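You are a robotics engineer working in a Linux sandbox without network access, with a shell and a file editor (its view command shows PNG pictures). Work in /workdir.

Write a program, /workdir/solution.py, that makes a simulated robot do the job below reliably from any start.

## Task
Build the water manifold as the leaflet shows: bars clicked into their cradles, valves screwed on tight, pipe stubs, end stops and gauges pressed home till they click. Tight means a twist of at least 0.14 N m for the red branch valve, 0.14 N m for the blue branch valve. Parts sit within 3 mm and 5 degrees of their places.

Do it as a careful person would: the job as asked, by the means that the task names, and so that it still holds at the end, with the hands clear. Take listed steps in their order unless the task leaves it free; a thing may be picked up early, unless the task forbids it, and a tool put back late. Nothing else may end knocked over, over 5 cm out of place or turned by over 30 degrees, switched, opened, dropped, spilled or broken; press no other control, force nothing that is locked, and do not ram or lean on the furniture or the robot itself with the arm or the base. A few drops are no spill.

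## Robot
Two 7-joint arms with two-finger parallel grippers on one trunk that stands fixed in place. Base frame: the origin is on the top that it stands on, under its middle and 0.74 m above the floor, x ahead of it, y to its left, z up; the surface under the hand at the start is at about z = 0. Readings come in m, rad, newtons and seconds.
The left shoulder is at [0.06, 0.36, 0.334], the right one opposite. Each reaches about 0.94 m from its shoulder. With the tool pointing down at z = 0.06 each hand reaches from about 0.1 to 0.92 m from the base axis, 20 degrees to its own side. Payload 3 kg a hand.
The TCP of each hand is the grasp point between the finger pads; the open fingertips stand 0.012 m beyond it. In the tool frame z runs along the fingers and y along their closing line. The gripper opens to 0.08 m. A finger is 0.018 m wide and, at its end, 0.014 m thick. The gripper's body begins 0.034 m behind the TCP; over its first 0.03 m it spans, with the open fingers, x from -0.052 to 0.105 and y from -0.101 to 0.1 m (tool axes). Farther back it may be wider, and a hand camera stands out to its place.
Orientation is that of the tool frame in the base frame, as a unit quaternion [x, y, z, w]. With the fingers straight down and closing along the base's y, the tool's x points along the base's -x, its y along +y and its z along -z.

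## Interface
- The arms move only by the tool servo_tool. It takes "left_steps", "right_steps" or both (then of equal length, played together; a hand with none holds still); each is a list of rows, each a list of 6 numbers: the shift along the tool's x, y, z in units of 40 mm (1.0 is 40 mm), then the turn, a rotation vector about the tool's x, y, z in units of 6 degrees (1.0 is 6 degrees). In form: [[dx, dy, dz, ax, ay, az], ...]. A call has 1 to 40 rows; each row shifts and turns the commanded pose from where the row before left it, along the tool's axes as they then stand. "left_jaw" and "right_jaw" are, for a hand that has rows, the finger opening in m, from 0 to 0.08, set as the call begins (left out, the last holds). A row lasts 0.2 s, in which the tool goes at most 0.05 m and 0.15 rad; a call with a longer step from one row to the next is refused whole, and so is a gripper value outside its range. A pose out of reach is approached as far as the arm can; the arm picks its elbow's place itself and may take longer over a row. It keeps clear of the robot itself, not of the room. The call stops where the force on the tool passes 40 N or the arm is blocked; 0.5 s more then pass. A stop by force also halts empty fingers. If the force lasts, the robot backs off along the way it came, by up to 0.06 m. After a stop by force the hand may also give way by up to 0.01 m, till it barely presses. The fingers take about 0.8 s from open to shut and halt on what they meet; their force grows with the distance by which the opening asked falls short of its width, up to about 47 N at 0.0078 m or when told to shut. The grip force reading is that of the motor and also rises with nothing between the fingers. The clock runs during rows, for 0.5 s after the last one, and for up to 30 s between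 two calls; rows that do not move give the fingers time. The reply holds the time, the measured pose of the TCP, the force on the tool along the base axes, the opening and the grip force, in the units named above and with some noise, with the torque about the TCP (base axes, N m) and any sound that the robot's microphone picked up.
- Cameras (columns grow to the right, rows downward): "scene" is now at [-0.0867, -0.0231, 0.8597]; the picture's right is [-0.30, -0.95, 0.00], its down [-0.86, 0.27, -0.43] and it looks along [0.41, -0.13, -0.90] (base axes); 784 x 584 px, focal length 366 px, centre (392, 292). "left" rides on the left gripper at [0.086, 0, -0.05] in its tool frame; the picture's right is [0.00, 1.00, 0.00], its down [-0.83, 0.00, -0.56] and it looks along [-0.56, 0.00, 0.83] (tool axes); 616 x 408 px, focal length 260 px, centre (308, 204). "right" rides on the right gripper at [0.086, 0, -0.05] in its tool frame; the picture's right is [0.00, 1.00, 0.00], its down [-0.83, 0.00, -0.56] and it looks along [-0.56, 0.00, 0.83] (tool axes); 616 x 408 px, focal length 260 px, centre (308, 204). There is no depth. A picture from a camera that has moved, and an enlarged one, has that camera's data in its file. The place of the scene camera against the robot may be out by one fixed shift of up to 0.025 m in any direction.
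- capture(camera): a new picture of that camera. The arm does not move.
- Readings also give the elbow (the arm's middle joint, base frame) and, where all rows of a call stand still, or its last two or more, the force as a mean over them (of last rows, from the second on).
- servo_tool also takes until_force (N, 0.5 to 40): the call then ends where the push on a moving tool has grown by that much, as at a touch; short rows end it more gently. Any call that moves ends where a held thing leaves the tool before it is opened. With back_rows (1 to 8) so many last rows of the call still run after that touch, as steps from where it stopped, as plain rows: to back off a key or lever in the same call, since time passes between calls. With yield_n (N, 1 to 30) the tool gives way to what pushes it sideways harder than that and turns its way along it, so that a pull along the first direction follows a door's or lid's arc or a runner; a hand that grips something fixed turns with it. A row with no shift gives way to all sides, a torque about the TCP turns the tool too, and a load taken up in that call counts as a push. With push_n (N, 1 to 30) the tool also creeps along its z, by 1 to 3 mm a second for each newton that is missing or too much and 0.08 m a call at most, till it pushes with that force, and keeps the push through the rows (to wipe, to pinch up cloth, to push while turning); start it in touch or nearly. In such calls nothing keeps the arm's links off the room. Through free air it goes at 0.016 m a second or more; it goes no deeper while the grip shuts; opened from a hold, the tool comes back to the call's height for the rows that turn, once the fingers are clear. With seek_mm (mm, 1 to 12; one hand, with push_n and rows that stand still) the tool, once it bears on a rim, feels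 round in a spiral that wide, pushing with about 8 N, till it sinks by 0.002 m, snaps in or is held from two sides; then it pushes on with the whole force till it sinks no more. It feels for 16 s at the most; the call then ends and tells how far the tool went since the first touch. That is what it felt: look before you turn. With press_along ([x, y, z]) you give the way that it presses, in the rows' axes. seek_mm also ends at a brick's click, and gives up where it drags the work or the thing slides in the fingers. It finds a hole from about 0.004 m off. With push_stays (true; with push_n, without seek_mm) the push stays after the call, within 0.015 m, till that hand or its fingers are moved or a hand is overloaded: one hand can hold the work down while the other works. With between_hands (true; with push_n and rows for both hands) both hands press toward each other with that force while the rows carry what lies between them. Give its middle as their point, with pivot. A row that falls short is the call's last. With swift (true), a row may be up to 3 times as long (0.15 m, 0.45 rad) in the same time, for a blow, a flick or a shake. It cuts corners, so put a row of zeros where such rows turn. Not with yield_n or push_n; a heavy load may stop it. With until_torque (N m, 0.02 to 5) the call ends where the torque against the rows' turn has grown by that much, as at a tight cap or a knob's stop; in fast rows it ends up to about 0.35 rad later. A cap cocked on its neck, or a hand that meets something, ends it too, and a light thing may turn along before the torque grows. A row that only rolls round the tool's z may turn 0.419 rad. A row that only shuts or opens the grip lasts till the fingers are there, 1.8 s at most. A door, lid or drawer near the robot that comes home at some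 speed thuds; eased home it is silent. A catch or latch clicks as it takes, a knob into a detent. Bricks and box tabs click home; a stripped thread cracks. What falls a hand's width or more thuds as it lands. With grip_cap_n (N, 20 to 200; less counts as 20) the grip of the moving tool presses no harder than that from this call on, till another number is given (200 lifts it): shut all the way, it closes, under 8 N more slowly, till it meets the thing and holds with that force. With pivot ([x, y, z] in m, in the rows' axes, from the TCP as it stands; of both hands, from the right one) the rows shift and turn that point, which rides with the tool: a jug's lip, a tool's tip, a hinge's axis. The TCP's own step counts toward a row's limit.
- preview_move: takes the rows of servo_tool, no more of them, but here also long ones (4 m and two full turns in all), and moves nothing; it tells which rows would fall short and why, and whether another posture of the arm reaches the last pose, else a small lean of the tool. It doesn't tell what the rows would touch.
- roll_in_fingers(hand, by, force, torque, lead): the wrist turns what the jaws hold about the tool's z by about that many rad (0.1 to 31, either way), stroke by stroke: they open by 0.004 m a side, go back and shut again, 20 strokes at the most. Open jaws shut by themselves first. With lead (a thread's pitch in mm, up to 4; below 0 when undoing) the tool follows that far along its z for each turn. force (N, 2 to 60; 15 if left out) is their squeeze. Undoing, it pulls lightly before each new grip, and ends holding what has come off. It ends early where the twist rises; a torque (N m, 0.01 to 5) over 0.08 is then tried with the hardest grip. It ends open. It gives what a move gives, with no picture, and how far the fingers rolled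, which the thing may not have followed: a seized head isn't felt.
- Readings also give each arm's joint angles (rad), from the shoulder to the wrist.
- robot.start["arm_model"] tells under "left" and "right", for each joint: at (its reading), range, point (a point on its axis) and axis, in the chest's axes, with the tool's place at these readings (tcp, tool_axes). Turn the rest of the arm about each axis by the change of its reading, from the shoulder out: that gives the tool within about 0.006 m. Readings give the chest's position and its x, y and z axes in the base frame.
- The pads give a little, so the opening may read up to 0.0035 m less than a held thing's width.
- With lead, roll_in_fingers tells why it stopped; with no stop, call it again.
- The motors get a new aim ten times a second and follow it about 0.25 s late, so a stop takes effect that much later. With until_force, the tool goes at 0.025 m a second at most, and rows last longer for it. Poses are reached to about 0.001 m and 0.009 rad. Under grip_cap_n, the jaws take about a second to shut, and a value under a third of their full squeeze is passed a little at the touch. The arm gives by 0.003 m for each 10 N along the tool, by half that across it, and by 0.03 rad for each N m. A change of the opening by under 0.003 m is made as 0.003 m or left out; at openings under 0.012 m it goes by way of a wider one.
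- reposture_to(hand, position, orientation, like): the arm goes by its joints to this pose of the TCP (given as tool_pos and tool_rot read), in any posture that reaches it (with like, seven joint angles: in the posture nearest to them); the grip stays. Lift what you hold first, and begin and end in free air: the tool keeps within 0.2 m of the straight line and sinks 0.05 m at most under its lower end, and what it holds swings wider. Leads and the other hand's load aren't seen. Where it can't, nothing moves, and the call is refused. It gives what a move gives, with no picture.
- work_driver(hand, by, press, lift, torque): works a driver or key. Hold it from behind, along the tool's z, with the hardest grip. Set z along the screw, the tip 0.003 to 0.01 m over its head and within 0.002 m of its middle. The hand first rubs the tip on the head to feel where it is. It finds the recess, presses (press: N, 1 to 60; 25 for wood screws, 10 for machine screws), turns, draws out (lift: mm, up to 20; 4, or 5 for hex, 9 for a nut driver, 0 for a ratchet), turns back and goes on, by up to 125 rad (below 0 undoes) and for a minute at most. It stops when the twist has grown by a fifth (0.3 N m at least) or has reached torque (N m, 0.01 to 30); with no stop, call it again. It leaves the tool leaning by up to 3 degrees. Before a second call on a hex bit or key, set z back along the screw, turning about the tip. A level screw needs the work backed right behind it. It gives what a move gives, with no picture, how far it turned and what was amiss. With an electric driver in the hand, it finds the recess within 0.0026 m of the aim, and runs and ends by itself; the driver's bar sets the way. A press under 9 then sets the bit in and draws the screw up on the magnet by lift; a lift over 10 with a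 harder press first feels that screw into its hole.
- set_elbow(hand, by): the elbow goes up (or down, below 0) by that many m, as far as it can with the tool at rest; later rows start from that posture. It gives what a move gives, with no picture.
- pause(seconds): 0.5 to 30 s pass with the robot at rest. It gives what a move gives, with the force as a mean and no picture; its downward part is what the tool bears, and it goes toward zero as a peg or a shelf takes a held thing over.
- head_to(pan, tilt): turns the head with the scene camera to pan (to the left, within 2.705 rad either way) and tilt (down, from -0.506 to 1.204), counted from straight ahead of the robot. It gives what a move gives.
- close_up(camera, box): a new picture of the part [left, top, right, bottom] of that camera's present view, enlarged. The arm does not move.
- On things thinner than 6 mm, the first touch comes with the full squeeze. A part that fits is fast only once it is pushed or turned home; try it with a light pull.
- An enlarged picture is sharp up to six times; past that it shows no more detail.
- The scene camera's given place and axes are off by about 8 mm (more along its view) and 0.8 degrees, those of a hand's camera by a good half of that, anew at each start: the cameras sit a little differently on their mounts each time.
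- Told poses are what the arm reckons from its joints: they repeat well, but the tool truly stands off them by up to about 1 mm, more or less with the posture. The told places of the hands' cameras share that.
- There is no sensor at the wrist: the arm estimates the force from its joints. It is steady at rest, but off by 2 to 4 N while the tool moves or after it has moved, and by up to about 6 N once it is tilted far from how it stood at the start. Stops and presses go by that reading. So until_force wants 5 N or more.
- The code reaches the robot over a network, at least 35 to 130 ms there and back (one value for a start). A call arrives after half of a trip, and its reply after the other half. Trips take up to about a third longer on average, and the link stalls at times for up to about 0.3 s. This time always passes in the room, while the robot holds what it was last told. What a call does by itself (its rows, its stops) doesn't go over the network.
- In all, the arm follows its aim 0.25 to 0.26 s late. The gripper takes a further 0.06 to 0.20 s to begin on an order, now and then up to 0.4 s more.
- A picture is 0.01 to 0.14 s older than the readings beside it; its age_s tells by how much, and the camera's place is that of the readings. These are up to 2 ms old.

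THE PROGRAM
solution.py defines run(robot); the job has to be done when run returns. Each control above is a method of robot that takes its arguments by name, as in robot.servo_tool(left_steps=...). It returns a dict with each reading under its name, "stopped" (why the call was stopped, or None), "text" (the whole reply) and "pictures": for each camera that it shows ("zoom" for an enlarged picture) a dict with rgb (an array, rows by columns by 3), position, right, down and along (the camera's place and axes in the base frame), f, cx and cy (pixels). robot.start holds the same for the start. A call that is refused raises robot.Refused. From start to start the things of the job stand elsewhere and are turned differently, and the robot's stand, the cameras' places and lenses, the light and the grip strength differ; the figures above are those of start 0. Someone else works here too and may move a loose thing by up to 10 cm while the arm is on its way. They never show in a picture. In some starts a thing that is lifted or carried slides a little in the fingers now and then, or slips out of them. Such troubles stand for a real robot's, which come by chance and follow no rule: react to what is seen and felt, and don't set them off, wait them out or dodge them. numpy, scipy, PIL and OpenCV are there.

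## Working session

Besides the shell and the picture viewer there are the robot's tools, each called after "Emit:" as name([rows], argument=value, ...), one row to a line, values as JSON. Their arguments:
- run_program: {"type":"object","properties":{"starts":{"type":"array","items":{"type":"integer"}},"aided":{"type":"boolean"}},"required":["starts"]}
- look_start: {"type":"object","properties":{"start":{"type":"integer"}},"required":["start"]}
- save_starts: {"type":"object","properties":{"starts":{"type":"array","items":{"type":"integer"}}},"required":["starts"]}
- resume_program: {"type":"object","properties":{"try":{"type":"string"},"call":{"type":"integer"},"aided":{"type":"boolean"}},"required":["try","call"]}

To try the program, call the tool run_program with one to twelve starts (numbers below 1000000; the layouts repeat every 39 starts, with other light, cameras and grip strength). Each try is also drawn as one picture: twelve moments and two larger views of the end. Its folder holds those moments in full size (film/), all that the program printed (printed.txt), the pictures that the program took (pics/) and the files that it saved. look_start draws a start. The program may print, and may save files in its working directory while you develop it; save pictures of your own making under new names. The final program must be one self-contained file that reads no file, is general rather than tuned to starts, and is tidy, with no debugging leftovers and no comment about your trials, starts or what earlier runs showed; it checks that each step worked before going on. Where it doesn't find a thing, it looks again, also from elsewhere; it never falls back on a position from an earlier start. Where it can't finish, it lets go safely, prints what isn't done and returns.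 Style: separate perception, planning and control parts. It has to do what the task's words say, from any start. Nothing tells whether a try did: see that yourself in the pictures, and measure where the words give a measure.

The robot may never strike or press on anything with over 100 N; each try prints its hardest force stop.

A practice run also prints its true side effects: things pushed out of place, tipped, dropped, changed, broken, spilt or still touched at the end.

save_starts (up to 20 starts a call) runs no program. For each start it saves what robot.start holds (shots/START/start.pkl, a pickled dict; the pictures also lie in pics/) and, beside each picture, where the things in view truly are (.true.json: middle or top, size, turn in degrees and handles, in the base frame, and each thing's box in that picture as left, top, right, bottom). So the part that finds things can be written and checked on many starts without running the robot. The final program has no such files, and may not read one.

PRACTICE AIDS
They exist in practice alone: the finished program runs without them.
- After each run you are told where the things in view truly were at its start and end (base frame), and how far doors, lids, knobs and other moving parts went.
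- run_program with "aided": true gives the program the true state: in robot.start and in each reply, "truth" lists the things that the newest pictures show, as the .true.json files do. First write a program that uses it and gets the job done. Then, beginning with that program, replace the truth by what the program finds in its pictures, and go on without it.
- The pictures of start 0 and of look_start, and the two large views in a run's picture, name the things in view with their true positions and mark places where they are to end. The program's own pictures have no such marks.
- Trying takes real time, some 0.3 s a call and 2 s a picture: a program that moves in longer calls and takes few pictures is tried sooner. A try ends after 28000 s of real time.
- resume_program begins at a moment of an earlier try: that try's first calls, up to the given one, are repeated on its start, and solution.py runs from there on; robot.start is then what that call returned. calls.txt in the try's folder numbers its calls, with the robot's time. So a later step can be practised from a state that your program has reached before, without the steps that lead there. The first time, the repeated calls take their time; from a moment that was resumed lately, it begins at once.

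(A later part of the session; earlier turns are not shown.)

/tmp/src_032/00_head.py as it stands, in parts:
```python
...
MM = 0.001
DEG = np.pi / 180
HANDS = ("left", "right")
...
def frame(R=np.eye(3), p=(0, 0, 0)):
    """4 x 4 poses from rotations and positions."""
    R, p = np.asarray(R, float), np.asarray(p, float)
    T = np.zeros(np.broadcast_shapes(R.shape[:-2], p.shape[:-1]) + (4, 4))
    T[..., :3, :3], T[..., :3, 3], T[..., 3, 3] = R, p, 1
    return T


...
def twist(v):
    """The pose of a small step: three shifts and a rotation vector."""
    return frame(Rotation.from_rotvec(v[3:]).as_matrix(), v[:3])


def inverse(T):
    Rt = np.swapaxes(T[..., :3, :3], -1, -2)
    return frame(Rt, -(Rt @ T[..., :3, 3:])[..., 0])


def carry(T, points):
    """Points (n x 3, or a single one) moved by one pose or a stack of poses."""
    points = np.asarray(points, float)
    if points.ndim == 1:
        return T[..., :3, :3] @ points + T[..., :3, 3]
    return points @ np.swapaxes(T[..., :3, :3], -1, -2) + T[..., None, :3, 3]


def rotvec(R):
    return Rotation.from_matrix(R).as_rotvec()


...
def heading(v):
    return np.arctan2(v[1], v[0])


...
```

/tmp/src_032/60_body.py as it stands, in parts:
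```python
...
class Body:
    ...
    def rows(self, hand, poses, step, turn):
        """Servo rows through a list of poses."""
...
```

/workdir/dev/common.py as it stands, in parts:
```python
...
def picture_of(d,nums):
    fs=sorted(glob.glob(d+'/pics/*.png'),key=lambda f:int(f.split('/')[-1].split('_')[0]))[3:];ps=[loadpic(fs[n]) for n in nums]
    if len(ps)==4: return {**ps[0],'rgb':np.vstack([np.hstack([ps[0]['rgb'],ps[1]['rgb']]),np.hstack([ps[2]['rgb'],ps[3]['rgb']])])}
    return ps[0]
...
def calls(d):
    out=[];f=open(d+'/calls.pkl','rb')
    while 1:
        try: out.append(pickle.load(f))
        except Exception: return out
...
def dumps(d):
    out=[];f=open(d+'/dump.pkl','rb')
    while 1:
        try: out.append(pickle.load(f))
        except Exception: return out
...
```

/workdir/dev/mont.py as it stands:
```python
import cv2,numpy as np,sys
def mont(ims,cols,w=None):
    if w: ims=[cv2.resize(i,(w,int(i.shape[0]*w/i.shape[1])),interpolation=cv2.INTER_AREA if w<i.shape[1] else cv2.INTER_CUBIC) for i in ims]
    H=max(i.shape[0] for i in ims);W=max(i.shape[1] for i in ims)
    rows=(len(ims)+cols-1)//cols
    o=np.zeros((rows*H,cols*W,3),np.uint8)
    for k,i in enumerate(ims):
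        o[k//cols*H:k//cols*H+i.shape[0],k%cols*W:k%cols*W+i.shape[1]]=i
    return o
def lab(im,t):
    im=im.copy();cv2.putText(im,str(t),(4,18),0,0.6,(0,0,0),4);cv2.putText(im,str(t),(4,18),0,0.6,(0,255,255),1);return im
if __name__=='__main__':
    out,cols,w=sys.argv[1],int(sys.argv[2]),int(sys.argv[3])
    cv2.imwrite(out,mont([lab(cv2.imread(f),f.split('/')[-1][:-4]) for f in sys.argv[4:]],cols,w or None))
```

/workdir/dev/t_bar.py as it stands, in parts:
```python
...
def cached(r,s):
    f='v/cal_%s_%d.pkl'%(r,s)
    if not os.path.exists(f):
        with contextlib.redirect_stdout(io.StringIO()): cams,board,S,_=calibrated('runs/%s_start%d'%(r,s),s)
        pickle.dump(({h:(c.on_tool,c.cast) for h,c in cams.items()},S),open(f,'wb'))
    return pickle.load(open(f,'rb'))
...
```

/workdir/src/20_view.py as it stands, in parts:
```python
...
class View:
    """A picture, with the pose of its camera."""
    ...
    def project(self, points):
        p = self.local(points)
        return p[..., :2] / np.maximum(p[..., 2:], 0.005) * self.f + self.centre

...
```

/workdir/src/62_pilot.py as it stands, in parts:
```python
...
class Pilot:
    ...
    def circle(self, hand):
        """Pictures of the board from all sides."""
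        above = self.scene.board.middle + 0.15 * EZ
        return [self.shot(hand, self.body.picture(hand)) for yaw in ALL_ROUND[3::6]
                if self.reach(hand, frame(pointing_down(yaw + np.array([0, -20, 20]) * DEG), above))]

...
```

View /workdir/v/a.jpg

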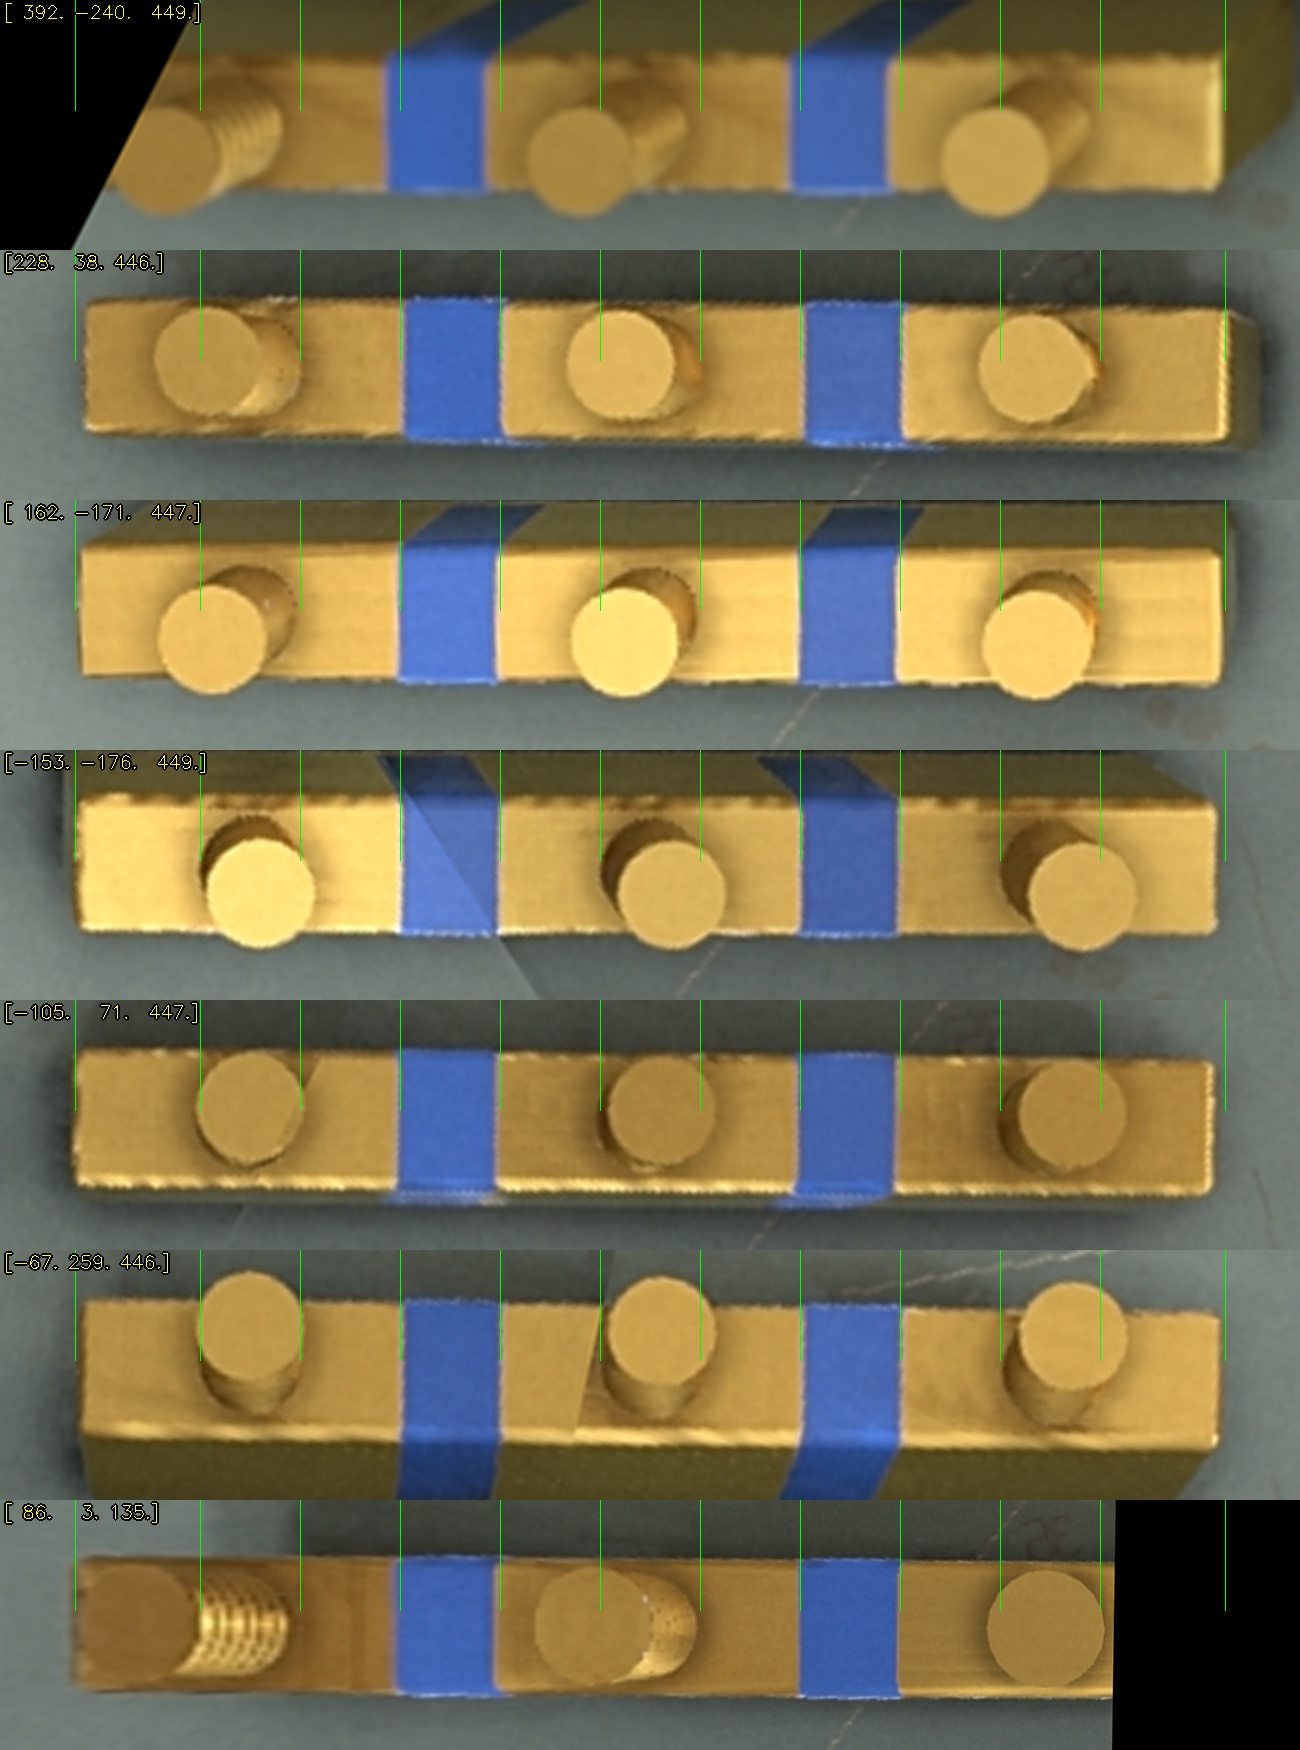

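```bash
cd /workdir && cat > /tmp/c.py <<'E'
import sys;sys.path.insert(0,'/workdir/dev')
from t_bar import *
ims=[]
for s in (0,4):
    d='runs/032_start%d'%s;C,S=cached('032',s);DD=dumps(d)
    x=[x for x in DD if x[0]=='hold' and x[4][0]=='bar' and x[4][4]>.026 and x[4][2][2,2]>.99][0];k,c,P,tool,w=x[4]
    print(s,inverse(tool)@P)
    for Z in (28,40):
        sp=x[2][0];n=sp[0][0];h=S[n][1];v=View(picture_of(d,sp[0]),S[n][4]@C[h][0],C[h][1])
        X,Y=np.meshgrid(np.arange(-110,110,1/6),np.arange(-20,20,1/6))
        u=v.project(carry(P,np.c_[X.ravel(),Y.ravel(),np.full(X.size,Z)]*MM)).reshape(*X.shape,2).astype('f4')
        im=cv2.remap(np.ascontiguousarray(v.rgb[...,::-1]),u,None,cv2.INTER_CUBIC)
        for xx in (-90,-70,-50,-30,-10,10,30,50,70,90): cv2.line(im,(int((xx+110)*6),0),(int((xx+110)*6),120),(0,255,0))
        ims.append(lab(im,str((carry(inverse(P),v.eye)*1e3).round())+' z=%d'%Z))
    for c in calls(d):
        if x[1]-14<c[0]<=x[1]: print(c[0],c[1],[k for k in c[2] if 'steps' not in k],np.array(c[3][h+'_tool_pos'])*1e3,c[3][h+'_tool_rot'],c[3][h+'_force'],c[3][h+'_gripper_width'])
cv2.imwrite('v/a.jpg',mont(ims,1))
E
timeout 570 python3 /tmp/c.py
```

```text
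0 [[ 1.    -0.    -0.     0.   ]
 [-0.    -1.    -0.    -0.   ]
 [ 0.    -0.    -1.     0.018]
 [ 0.     0.     0.     1.   ]]
100 reposture_to ['hand', 'position', 'like', 'orientation'] [ 301.6 -476.6   87.9] [0.587, 0.81, 0.001, 0.001] [-0.2, -0.1, -0.4] 0.0409
102 pause ['seconds'] [ 301.5 -476.7   88.1] [0.587, 0.81, 0.001, 0.001] [-0.2, 0.1, -0.5] 0.0409
104 servo_tool [] [ 301.5 -476.7   88.1] [0.587, 0.81, 0.001, 0.001] [-0.2, 0.0, -0.6] 0.0409
105 servo_tool ['until_force'] [ 301.1 -477.3   19. ] [0.591, 0.806, -0.001, -0.003] [0.2, 0.6, -0.6] 0.0409
106 servo_tool [] [ 301.4 -476.7   18.2] [0.591, 0.807, 0.0, 0.001] [0.0, -0.2, -1.2] 0.0409
107 servo_tool [] [ 301.4 -476.7   18.2] [0.587, 0.809, 0.0, 0.001] [0.2, -0.3, -0.8] 0.0409
108 servo_tool [] [ 301.6 -476.9   17. ] [0.587, 0.809, 0.0, 0.001] [0.4, -0.4, -0.7] 0.0409
109 servo_tool ['right_jaw'] [ 301.3 -476.8   17.2] [0.587, 0.809, 0.0, 0.001] [-0.3, -0.2, -0.9] 0.028
110 servo_tool [] [ 301.5 -476.5   87.6] [0.591, 0.807, -0.001, -0.004] [-0.6, -0.1, -6.8] 0.028
111 pause ['seconds'] [ 301.5 -476.5   87.4] [0.59, 0.807, -0.001, -0.004] [-0.5, -0.3, -6.4] 0.028
4 [[-1.    -0.     0.     0.   ]
 [-0.     1.     0.     0.   ]
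 [ 0.     0.    -1.     0.018]
 [ 0.     0.     0.     1.   ]]
169 reposture_to ['hand', 'position', 'like', 'orientation'] [254.6 781.4  88.5] [0.261, 0.965, 0.003, 0.0] [-2.0, -0.7, 0.6] 0.0406
171 pause ['seconds'] [254.4 781.3  88.3] [0.261, 0.965, 0.001, 0.001] [-2.0, -0.6, 0.8] 0.0406
173 servo_tool [] [256.4 783.9  87.7] [0.261, 0.965, 0.001, 0.001] [-2.0, -1.1, 0.2] 0.0406
174 servo_tool ['until_force'] [255.9 784.4  19.1] [0.261, 0.965, -0.001, -0.004] [-1.6, -1.4, 2.0] 0.0406
175 servo_tool [] [256.3 783.9  18.2] [0.266, 0.964, -0.002, 0.002] [-0.9, -1.5, 0.6] 0.0406
176 servo_tool [] [256.3 783.9  18.2] [0.262, 0.965, 0.002, 0.0] [-0.9, -1.5, 0.8] 0.0406
177 servo_tool [] [256.3 783.8  18.1] [0.262, 0.965, 0.002, 0.0] [-0.9, -1.5, 0.8] 0.0406
178 servo_tool ['left_jaw'] [256.4 783.6  16.7] [0.261, 0.965, -0.001, 0.002] [-0.6, -1.5, 0.9] 0.0281
179 servo_tool [] [256.6 782.8  87.5] [0.261, 0.965, -0.001, 0.0] [-1.2, -1.2, -4.8] 0.0281
180 pause ['seconds'] [256.6 783.1  87.4] [0.261, 0.965, 0.0, 0.0] [-1.2, -1.2, -4.6] 0.0281
```

View /workdir/v/a.jpg

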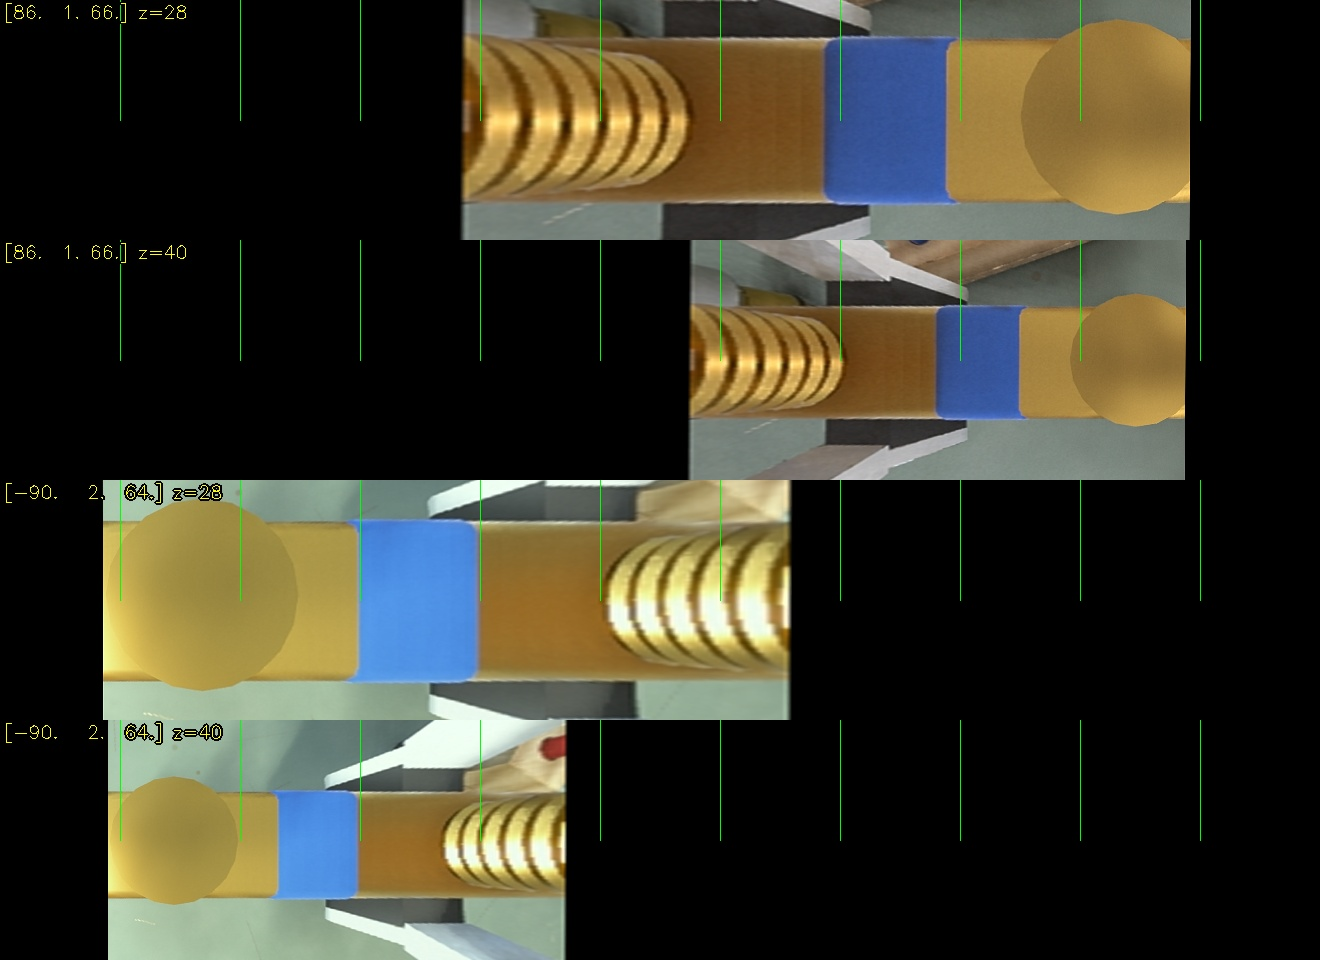

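```bash
cd /workdir && cat > /tmp/d.py <<'E'
import sys;sys.path.insert(0,'/workdir/dev')
from common import *
R=[]
for s in (0,1,3,4,5,7,10,16,21,31):
    cmd={h:None for h in HANDS}
    for n,name,k,r in calls('runs/032_start%d'%s):
        if name=='reposture_to':
            h=k['hand'];cmd[h]=frame(Rotation.from_quat(k['orientation']).as_matrix(),k['position']);last=(-1,-1)
        elif name=='servo_tool':
            h='left' if 'left_steps' in k else 'right';rows=np.array(k[h+'_steps'])
            if cmd[h] is None: continue
            for row in rows: cmd[h]=cmd[h]@twist(row*([40*MM]*3+[6*DEG]*3))
            mv=rows[np.abs(rows).sum(1)>0]
            last=(np.linalg.norm(mv[-1,:3])*40,np.linalg.norm(mv[-1,3:])*6) if len(mv) else (0,0)
            if 'push_n' in k or k.get(h+'_jaw')==0: cmd[h]=None;continue
        else: continue
        if r.get('stopped'): cmd[h]=None;continue
        T=frame(Rotation.from_quat(r[h+'_tool_rot']).as_matrix(),r[h+'_tool_pos']);D=inverse(cmd[h])@T
        R.append((*last,'until_force' in k,*D[:3,3]*1e3,*rotvec(D[:3,:3])/DEG,np.linalg.norm(r[h+'_force']),r[h+'_gripper_force']))
R=np.array(R,float);R=R[(R[:,9]<4)&(R[:,10]<5)]
def show(t,m):
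    x=R[m];print('%-28s'%t,len(x),'mean',x[:,3:9].mean(0).round(2),'sd',x[:,3:9].std(0).round(2),'|p|90',np.percentile(np.linalg.norm(x[:,3:6],axis=1),90).round(2),'|r|90',np.percentile(np.linalg.norm(x[:,6:9],axis=1),90).round(2)) if len(x) else 0
show('reposture',R[:,0]<0)
for a,b in ((0,1e-9),(1e-9,.5),(.5,1),(1,2),(2,3.1),(3.1,8),(8,50)):
    for uf in (0,1): show('step %.1f-%.1f uf%d'%(a,b,uf),(R[:,0]>=a)&(R[:,0]<b)&(R[:,2]==uf)&(R[:,1]<1))
show('turn>1',R[:,1]>1)
E
python3 /tmp/d.py
```

```text
reposture                    1062 mean [ 0.06 -0.04  0.01 -0.   -0.   -0.  ] sd [0.45 0.54 0.34 0.15 0.14 0.14] |p|90 1.2 |r|90 0.35
step 0.0-0.0 uf0             215 mean [-0.01 -0.01 -0.27 -0.   -0.01  0.  ] sd [0.42 0.37 0.89 0.15 0.15 0.14] |p|90 1.62 |r|90 0.35
step 0.0-0.5 uf0             160 mean [-0.01  0.03  0.01 -0.02  0.    0.02] sd [0.37 0.32 0.33 0.16 0.16 0.16] |p|90 0.85 |r|90 0.39
step 0.5-1.0 uf0             256 mean [ 0.02  0.06 -0.03  0.   -0.01 -0.01] sd [0.33 0.37 0.34 0.16 0.16 0.15] |p|90 0.84 |r|90 0.37
step 1.0-2.0 uf0             129 mean [-0.02 -0.02 -0.11  0.   -0.01  0.01] sd [0.33 0.3  0.32 0.15 0.15 0.15] |p|90 0.8 |r|90 0.36
step 2.0-3.1 uf0             15 mean [-0.09 -0.03 -0.16  0.03  0.02 -0.02] sd [0.33 0.47 0.31 0.17 0.13 0.16] |p|90 1.13 |r|90 0.34
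step 3.1-8.0 uf0             5 mean [ 0.13 -0.03 -0.09 -0.13 -0.08 -0.01] sd [0.39 0.23 0.11 0.19 0.12 0.15] |p|90 0.61 |r|90 0.36
step 8.0-50.0 uf0            82 mean [0.03 0.07 0.02 0.01 0.01 0.  ] sd [0.38 0.34 0.37 0.14 0.14 0.14] |p|90 0.83 |r|90 0.33
step 8.0-50.0 uf1            172 mean [ 0.01  0.01  0.02 -0.01  0.   -0.02] sd [0.34 0.36 0.35 0.15 0.15 0.14] |p|90 0.84 |r|90 0.37
turn>1                       292 mean [ 0.01 -0.01 -0.01 -0.02  0.03 -0.01] sd [0.39 0.33 0.33 0.14 0.14 0.35] |p|90 0.88 |r|90 0.57
```

```bash
cd /workdir && cat > /tmp/d2.py <<'E'
import sys;sys.path.insert(0,'/workdir/dev')
from common import *
for s in (0,4):
  for h in HANDS:
    P=np.array([r[h+'_tool_pos'] for n,name,k,r in calls('runs/032_start%d'%s) if name=='servo_tool' and h+'_steps' in k and np.linalg.norm(r[h+'_force'])<3 and r[h+'_gripper_force']<3])*1e3
    P=np.unique(P.round(1),axis=0);qs=np.arange(.8,1.6,.00005)
    print(s,h,len(P),[(round(qs[a.argmax()],4),round(a.max(),2)) for a in (np.abs(np.exp(2j*np.pi*P[:,i,None]/qs).mean(0)) for i in range(3))])
# error in base vs tool axes: uniform box?
E_=[]
for s in (0,1,3,4,5,7,10,16,21,31):
    cmd={h:None for h in HANDS}
    for n,name,k,r in calls('runs/032_start%d'%s):
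        if name=='reposture_to': h=k['hand'];cmd[h]=frame(Rotation.from_quat(k['orientation']).as_matrix(),k['position']);continue
        if name!='servo_tool': continue
        h='left' if 'left_steps' in k else 'right'
        if cmd[h] is None: continue
        for row in np.array(k[h+'_steps']): cmd[h]=cmd[h]@twist(row*([40*MM]*3+[6*DEG]*3))
        if 'push_n' in k or k.get(h+'_jaw')==0 or r.get('stopped'): cmd[h]=None;continue
        T=frame(Rotation.from_quat(r[h+'_tool_rot']).as_matrix(),r[h+'_tool_pos'])
        if np.linalg.norm(r[h+'_force'])<3 and r[h+'_gripper_force']<3:
            e=(T[:3,3]-cmd[h][:3,3])*1e3;w=rotvec(T[:3,:3]@cmd[h][:3,:3].T)/DEG;E_.append((*e,*e@T[:3,:3],*w,*w@T[:3,:3],heading(T[:3,0])))
E_=np.array(E_);E_=E_[np.abs(np.sin(2*E_[:,-1]))>.8]
im=np.zeros((400,1600,3),'u1')
for j,(a,k) in enumerate(((0,150),(3,150),(6,330),(9,330))):
    for x,y in E_[:,a:a+2]: cv2.circle(im,(int(200+400*j+x*k),int(200+y*k)),2,(255,255,255),-1)
cv2.imwrite('v/a.jpg',im)
E
python3 /tmp/d2.py
```

```text
0 left 123 [(np.float64(1.5443), np.float64(0.23)), (np.float64(1.5718), np.float64(0.3)), (np.float64(1.5601), np.float64(0.35))]
0 right 51 [(np.float64(1.1351), np.float64(0.44)), (np.float64(1.5911), np.float64(0.4)), (np.float64(1.0742), np.float64(0.39))]
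4 left 18 [(np.float64(1.3907), np.float64(0.68)), (np.float64(1.2131), np.float64(0.65)), (np.float64(1.0233), np.float64(0.68))]
4 right 195 [(np.float64(1.5701), np.float64(0.15)), (np.float64(1.5705), np.float64(0.21)), (np.float64(1.5211), np.float64(0.29))]
```

View /workdir/v/a.jpg

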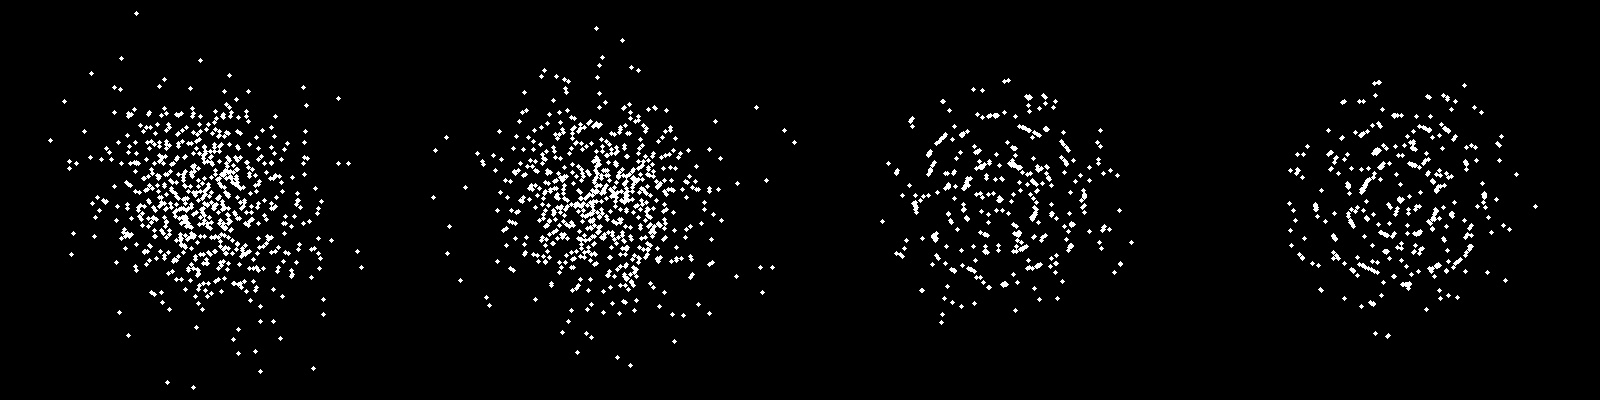

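```bash
cd /workdir && cat > /tmp/d3.py <<'E'
import sys;sys.path.insert(0,'/workdir/dev')
from common import *
for s in (0,2,4,7,13,16,21):
    d='runs/032_start%d'%s;L=[l for l in open(d+'/log.txt') if 'on: above' in l][0];n=int(L.split('#')[1].split()[0]);print(s,L.strip())
    for m,name,k,r in calls(d):
        if n-5<m<=n+(16 if s==2 else 0):
            h='left' if 'left_steps' in k else 'right';T=frame(Rotation.from_quat(r[h+'_tool_rot']).as_matrix(),r[h+'_tool_pos'])
            print('  ',m,T[:3,3]*1e3,r.get(h+'_mean force'),r[h+'_moment'],r.get(h+'_mean moment',''),r.get('heard') or '')
print(r.keys())
E
python3 /tmp/d3.py
```

```text
0 178.8 #137   on: above 3.6 F [-0.9, 5.3, 7.5]
   133 [ 361.3 -151.6   50.6] [0.32, -0.12, -5.96] [-0.08, 0.12, 0.04]  
   134 [ 361.4 -151.8   48.1] [0.81, -0.26, -6.07] [-0.02, 0.15, 0.04]  
   135 [ 361.5 -151.3   45.7] [0.25, 1.74, -2.69] [-0.32, 0.11, 0.01]  
   136 [ 361.6 -150.5   43.5] [-0.24, 3.46, -1.53] [-0.4, 0.11, -0.06]  
   137 [ 362.1 -150.1   41.7] [-0.54, 4.56, 1.67] [-0.31, 0.1, -0.08]  
2 257.9 #194   on: above 5.7 F [-1.2, -2.0, 15.0]
   190 [ 361.9 -103.2   50.5] [-1.12, 1.24, -4.5] [-0.12, 0.05, -0.07]  
   191 [ 361.9 -103.5   48.1] [-0.76, 0.97, -3.98] [-0.2, 0.09, 0.0]  
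   192 [ 361.8 -103.3   46.6] [-3.2, 1.93, 0.17] [-0.6, -0.13, -0.04]  
   193 [ 362.  -103.1   44.2] [0.03, 1.54, 2.53] [0.15, 0.17, 0.26]  
   194 [ 362.  -103.1   44.2] [-2.54, 0.22, 11.72] [0.04, 0.24, 0.12]  
   195 [ 362.  -103.1   44.1] [-1.76, 2.08, 3.52] [0.13, -0.05, 0.3]  
   196 [ 361.9 -103.2   44.1] [-1.13, 2.02, 0.51] [0.17, 0.0, 0.26]  
   197 [ 362.1 -102.5   44.2] [-2.04, -0.09, -0.04] [-0.57, -0.12, -0.06]  
   198 [ 361.5 -101.3   43.4] [-0.91, 2.2, -2.15] [-0.11, -0.18, 0.06]  
   199 [361.5 -99.8  43.4] [-0.93, 1.34, -3.06] [-0.03, -0.13, 0.0]  
   200 [361.6 -99.4  43.4] [-1.21, -0.23, -3.16] [-0.06, -0.09, -0.03]  
   201 [361.6 -99.4  43.4] [-1.3, -2.15, -2.94] [-0.05, -0.07, -0.01]  
   202 [361.6 -99.4  43.4] [-1.13, 0.86, -3.61] [-0.09, -0.09, -0.03]  
   203 [ 361.4 -100.2   43.3] [0.04, 2.48, -3.34] [-0.03, 0.06, 0.04]  
   204 [ 361.4 -101.    43.4] [0.16, 2.92, -2.57] [-0.04, 0.12, 0.06]  
   205 [ 361.7 -101.3   43.6] [-1.14, 5.06, -2.27] [0.0, 0.05, 0.08]  
   206 [ 361.9 -101.7   43.8] [-1.79, 7.51, -2.46] [-0.12, 0.05, -0.02]  
   207 [ 361.8 -102.    44.1] [-0.23, 8.51, -1.4] [-0.27, 0.1, -0.09]  
   208 [ 362.3 -105.5   44.2] [-1.56, 2.27, -0.11] [-0.48, 0.01, 0.01]  
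   209 [ 361.7 -106.3   44.2] [-1.26, 2.31, 0.47] [-0.55, -0.02, 0.06]  
   210 [ 361.5 -107.    44.5] [-0.84, 1.61, 1.01] [0.41, 0.07, 0.16]  
4 291.5 #205   on: above 5.3 F [-3.0, -3.2, 11.4]
   201 [362.1 251.   51.5] [-1.8, 0.2, -4.17] [-0.06, 0.06, 0.08]  
   202 [362.3 251.2  48.7] [-1.96, 0.04, -4.05] [-0.08, -0.05, 0.07]  
   203 [362.3 250.8  46.1] [-1.87, -1.53, -2.26] [0.1, -0.05, 0.09]  
   204 [362.6 250.3  44.3] [-3.36, -2.71, 0.12] [0.36, -0.02, -0.01]  
   205 [362.6 249.4  41.9] [-4.01, -2.97, 7.74] [0.07, 0.02, 0.08]  
7 289.3 #213   on: above -1.3 F [-1.1, 1.5, 8.8]
   209 [ 362.3 -251.2   47.5] [2.59, 2.97, -4.29] [-0.24, 0.29, -0.17]  
   210 [ 362.5 -251.6   45.1] [3.28, 2.22, -4.27] [-0.35, 0.51, -0.13]  
   211 [ 362.5 -251.1   42.6] [1.58, 5.12, -1.09] [-0.52, 0.28, -0.35]  
   212 [ 362.4 -251.2   39.8] [2.01, 2.87, 0.09] [0.2, 0.28, -0.18]  
   213 [ 361.9 -251.    37.3] [0.89, 3.1, 5.18] [-0.54, 1.01, -0.34]  snap
13 380.5 #276   on: above 5.4 F [-4.1, 0.2, 6.4]
   272 [ 363.3 -253.6   57.6] [1.42, -1.04, -4.28] [0.15, 0.09, 0.04]  
   273 [ 363.1 -253.5   54.5] [1.66, -0.81, -3.72] [0.22, 0.24, 0.0]  
   274 [ 363.4 -253.6   51.7] [1.32, -0.92, -3.87] [0.19, 0.21, -0.04]  
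   275 [ 362.7 -253.9   48.7] [-0.3, -1.88, -3.31] [0.24, 0.23, 0.05]  
   276 [ 362.8 -253.1   47. ] [-3.09, -1.91, 1.16] [-0.16, 0.06, -0.04]  
16 299.1 #210   on: above 4.3 F [-6.0, -0.7, 18.7]
   206 [ 313.1 -178.3   52.4] [0.79, -0.78, -4.94] [0.34, -0.03, -0.05]  
   207 [ 312.6 -178.    50.4] [-1.98, -1.3, -2.38] [0.51, 0.0, 0.15]  
   208 [ 312.7 -178.    46.8] [-3.36, -0.7, -2.46] [0.32, -0.05, 0.24]  
   209 [ 312.5 -178.1   44.9] [-3.35, -1.65, -0.01] [0.64, 0.01, 0.3]  
   210 [ 312.6 -178.1   44.7] [-5.43, -1.29, 14.09] [0.05, 0.21, 0.27]  
21 156.8 #119   on: above 4.3 F [0.1, 3.3, 8.5]
   115 [362.8 248.4  51.5] [-1.03, 2.21, -3.53] [-0.33, 0.14, -0.03]  
   116 [362.6 248.6  48.6] [-0.79, 2.55, -4.02] [-0.29, 0.12, 0.08]  
   117 [362.6 249.3  46.7] [-1.4, 4.35, -1.22] [-0.48, -0.13, 0.14]  
   118 [362.4 249.8  44.5] [-2.26, 6.68, 0.25] [-0.63, 0.02, 0.05]  
   119 [362.6 250.4  43.2] [0.15, 5.75, 2.91] [-0.52, 0.01, 0.24]  
dict_keys(['stopped', 't', 'left_tool_pos', 'left_tool_rot', 'left_force', 'left_moment', 'left_gripper_width', 'left_gripper_force', 'left_joint angles', 'left_elbow', 'right_tool_pos', 'right_tool_rot', 'right_force', 'right_moment', 'right_gripper_width', 'right_gripper_force', 'right_joint angles', 'right_elbow', 'chest position', 'chest axes', 'head pan, tilt'])
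```

```bash
cd /workdir && ls && wc -l src/*.py
```

```text
dev
pics
runs
shots
solution.py
src
start0
v
   124 src/00_head.py
    82 src/10_solids.py
   157 src/12_parts.py
   124 src/20_view.py
   201 src/24_fit.py
   237 src/26_find.py
    96 src/30_scene.py
   142 src/40_kin.py
   178 src/42_room.py
    66 src/44_station.py
   114 src/46_grasp.py
   288 src/48_plan.py
   145 src/60_body.py
   136 src/62_pilot.py
   321 src/70_skills.py
   120 src/80_job.py
  2531 total
```

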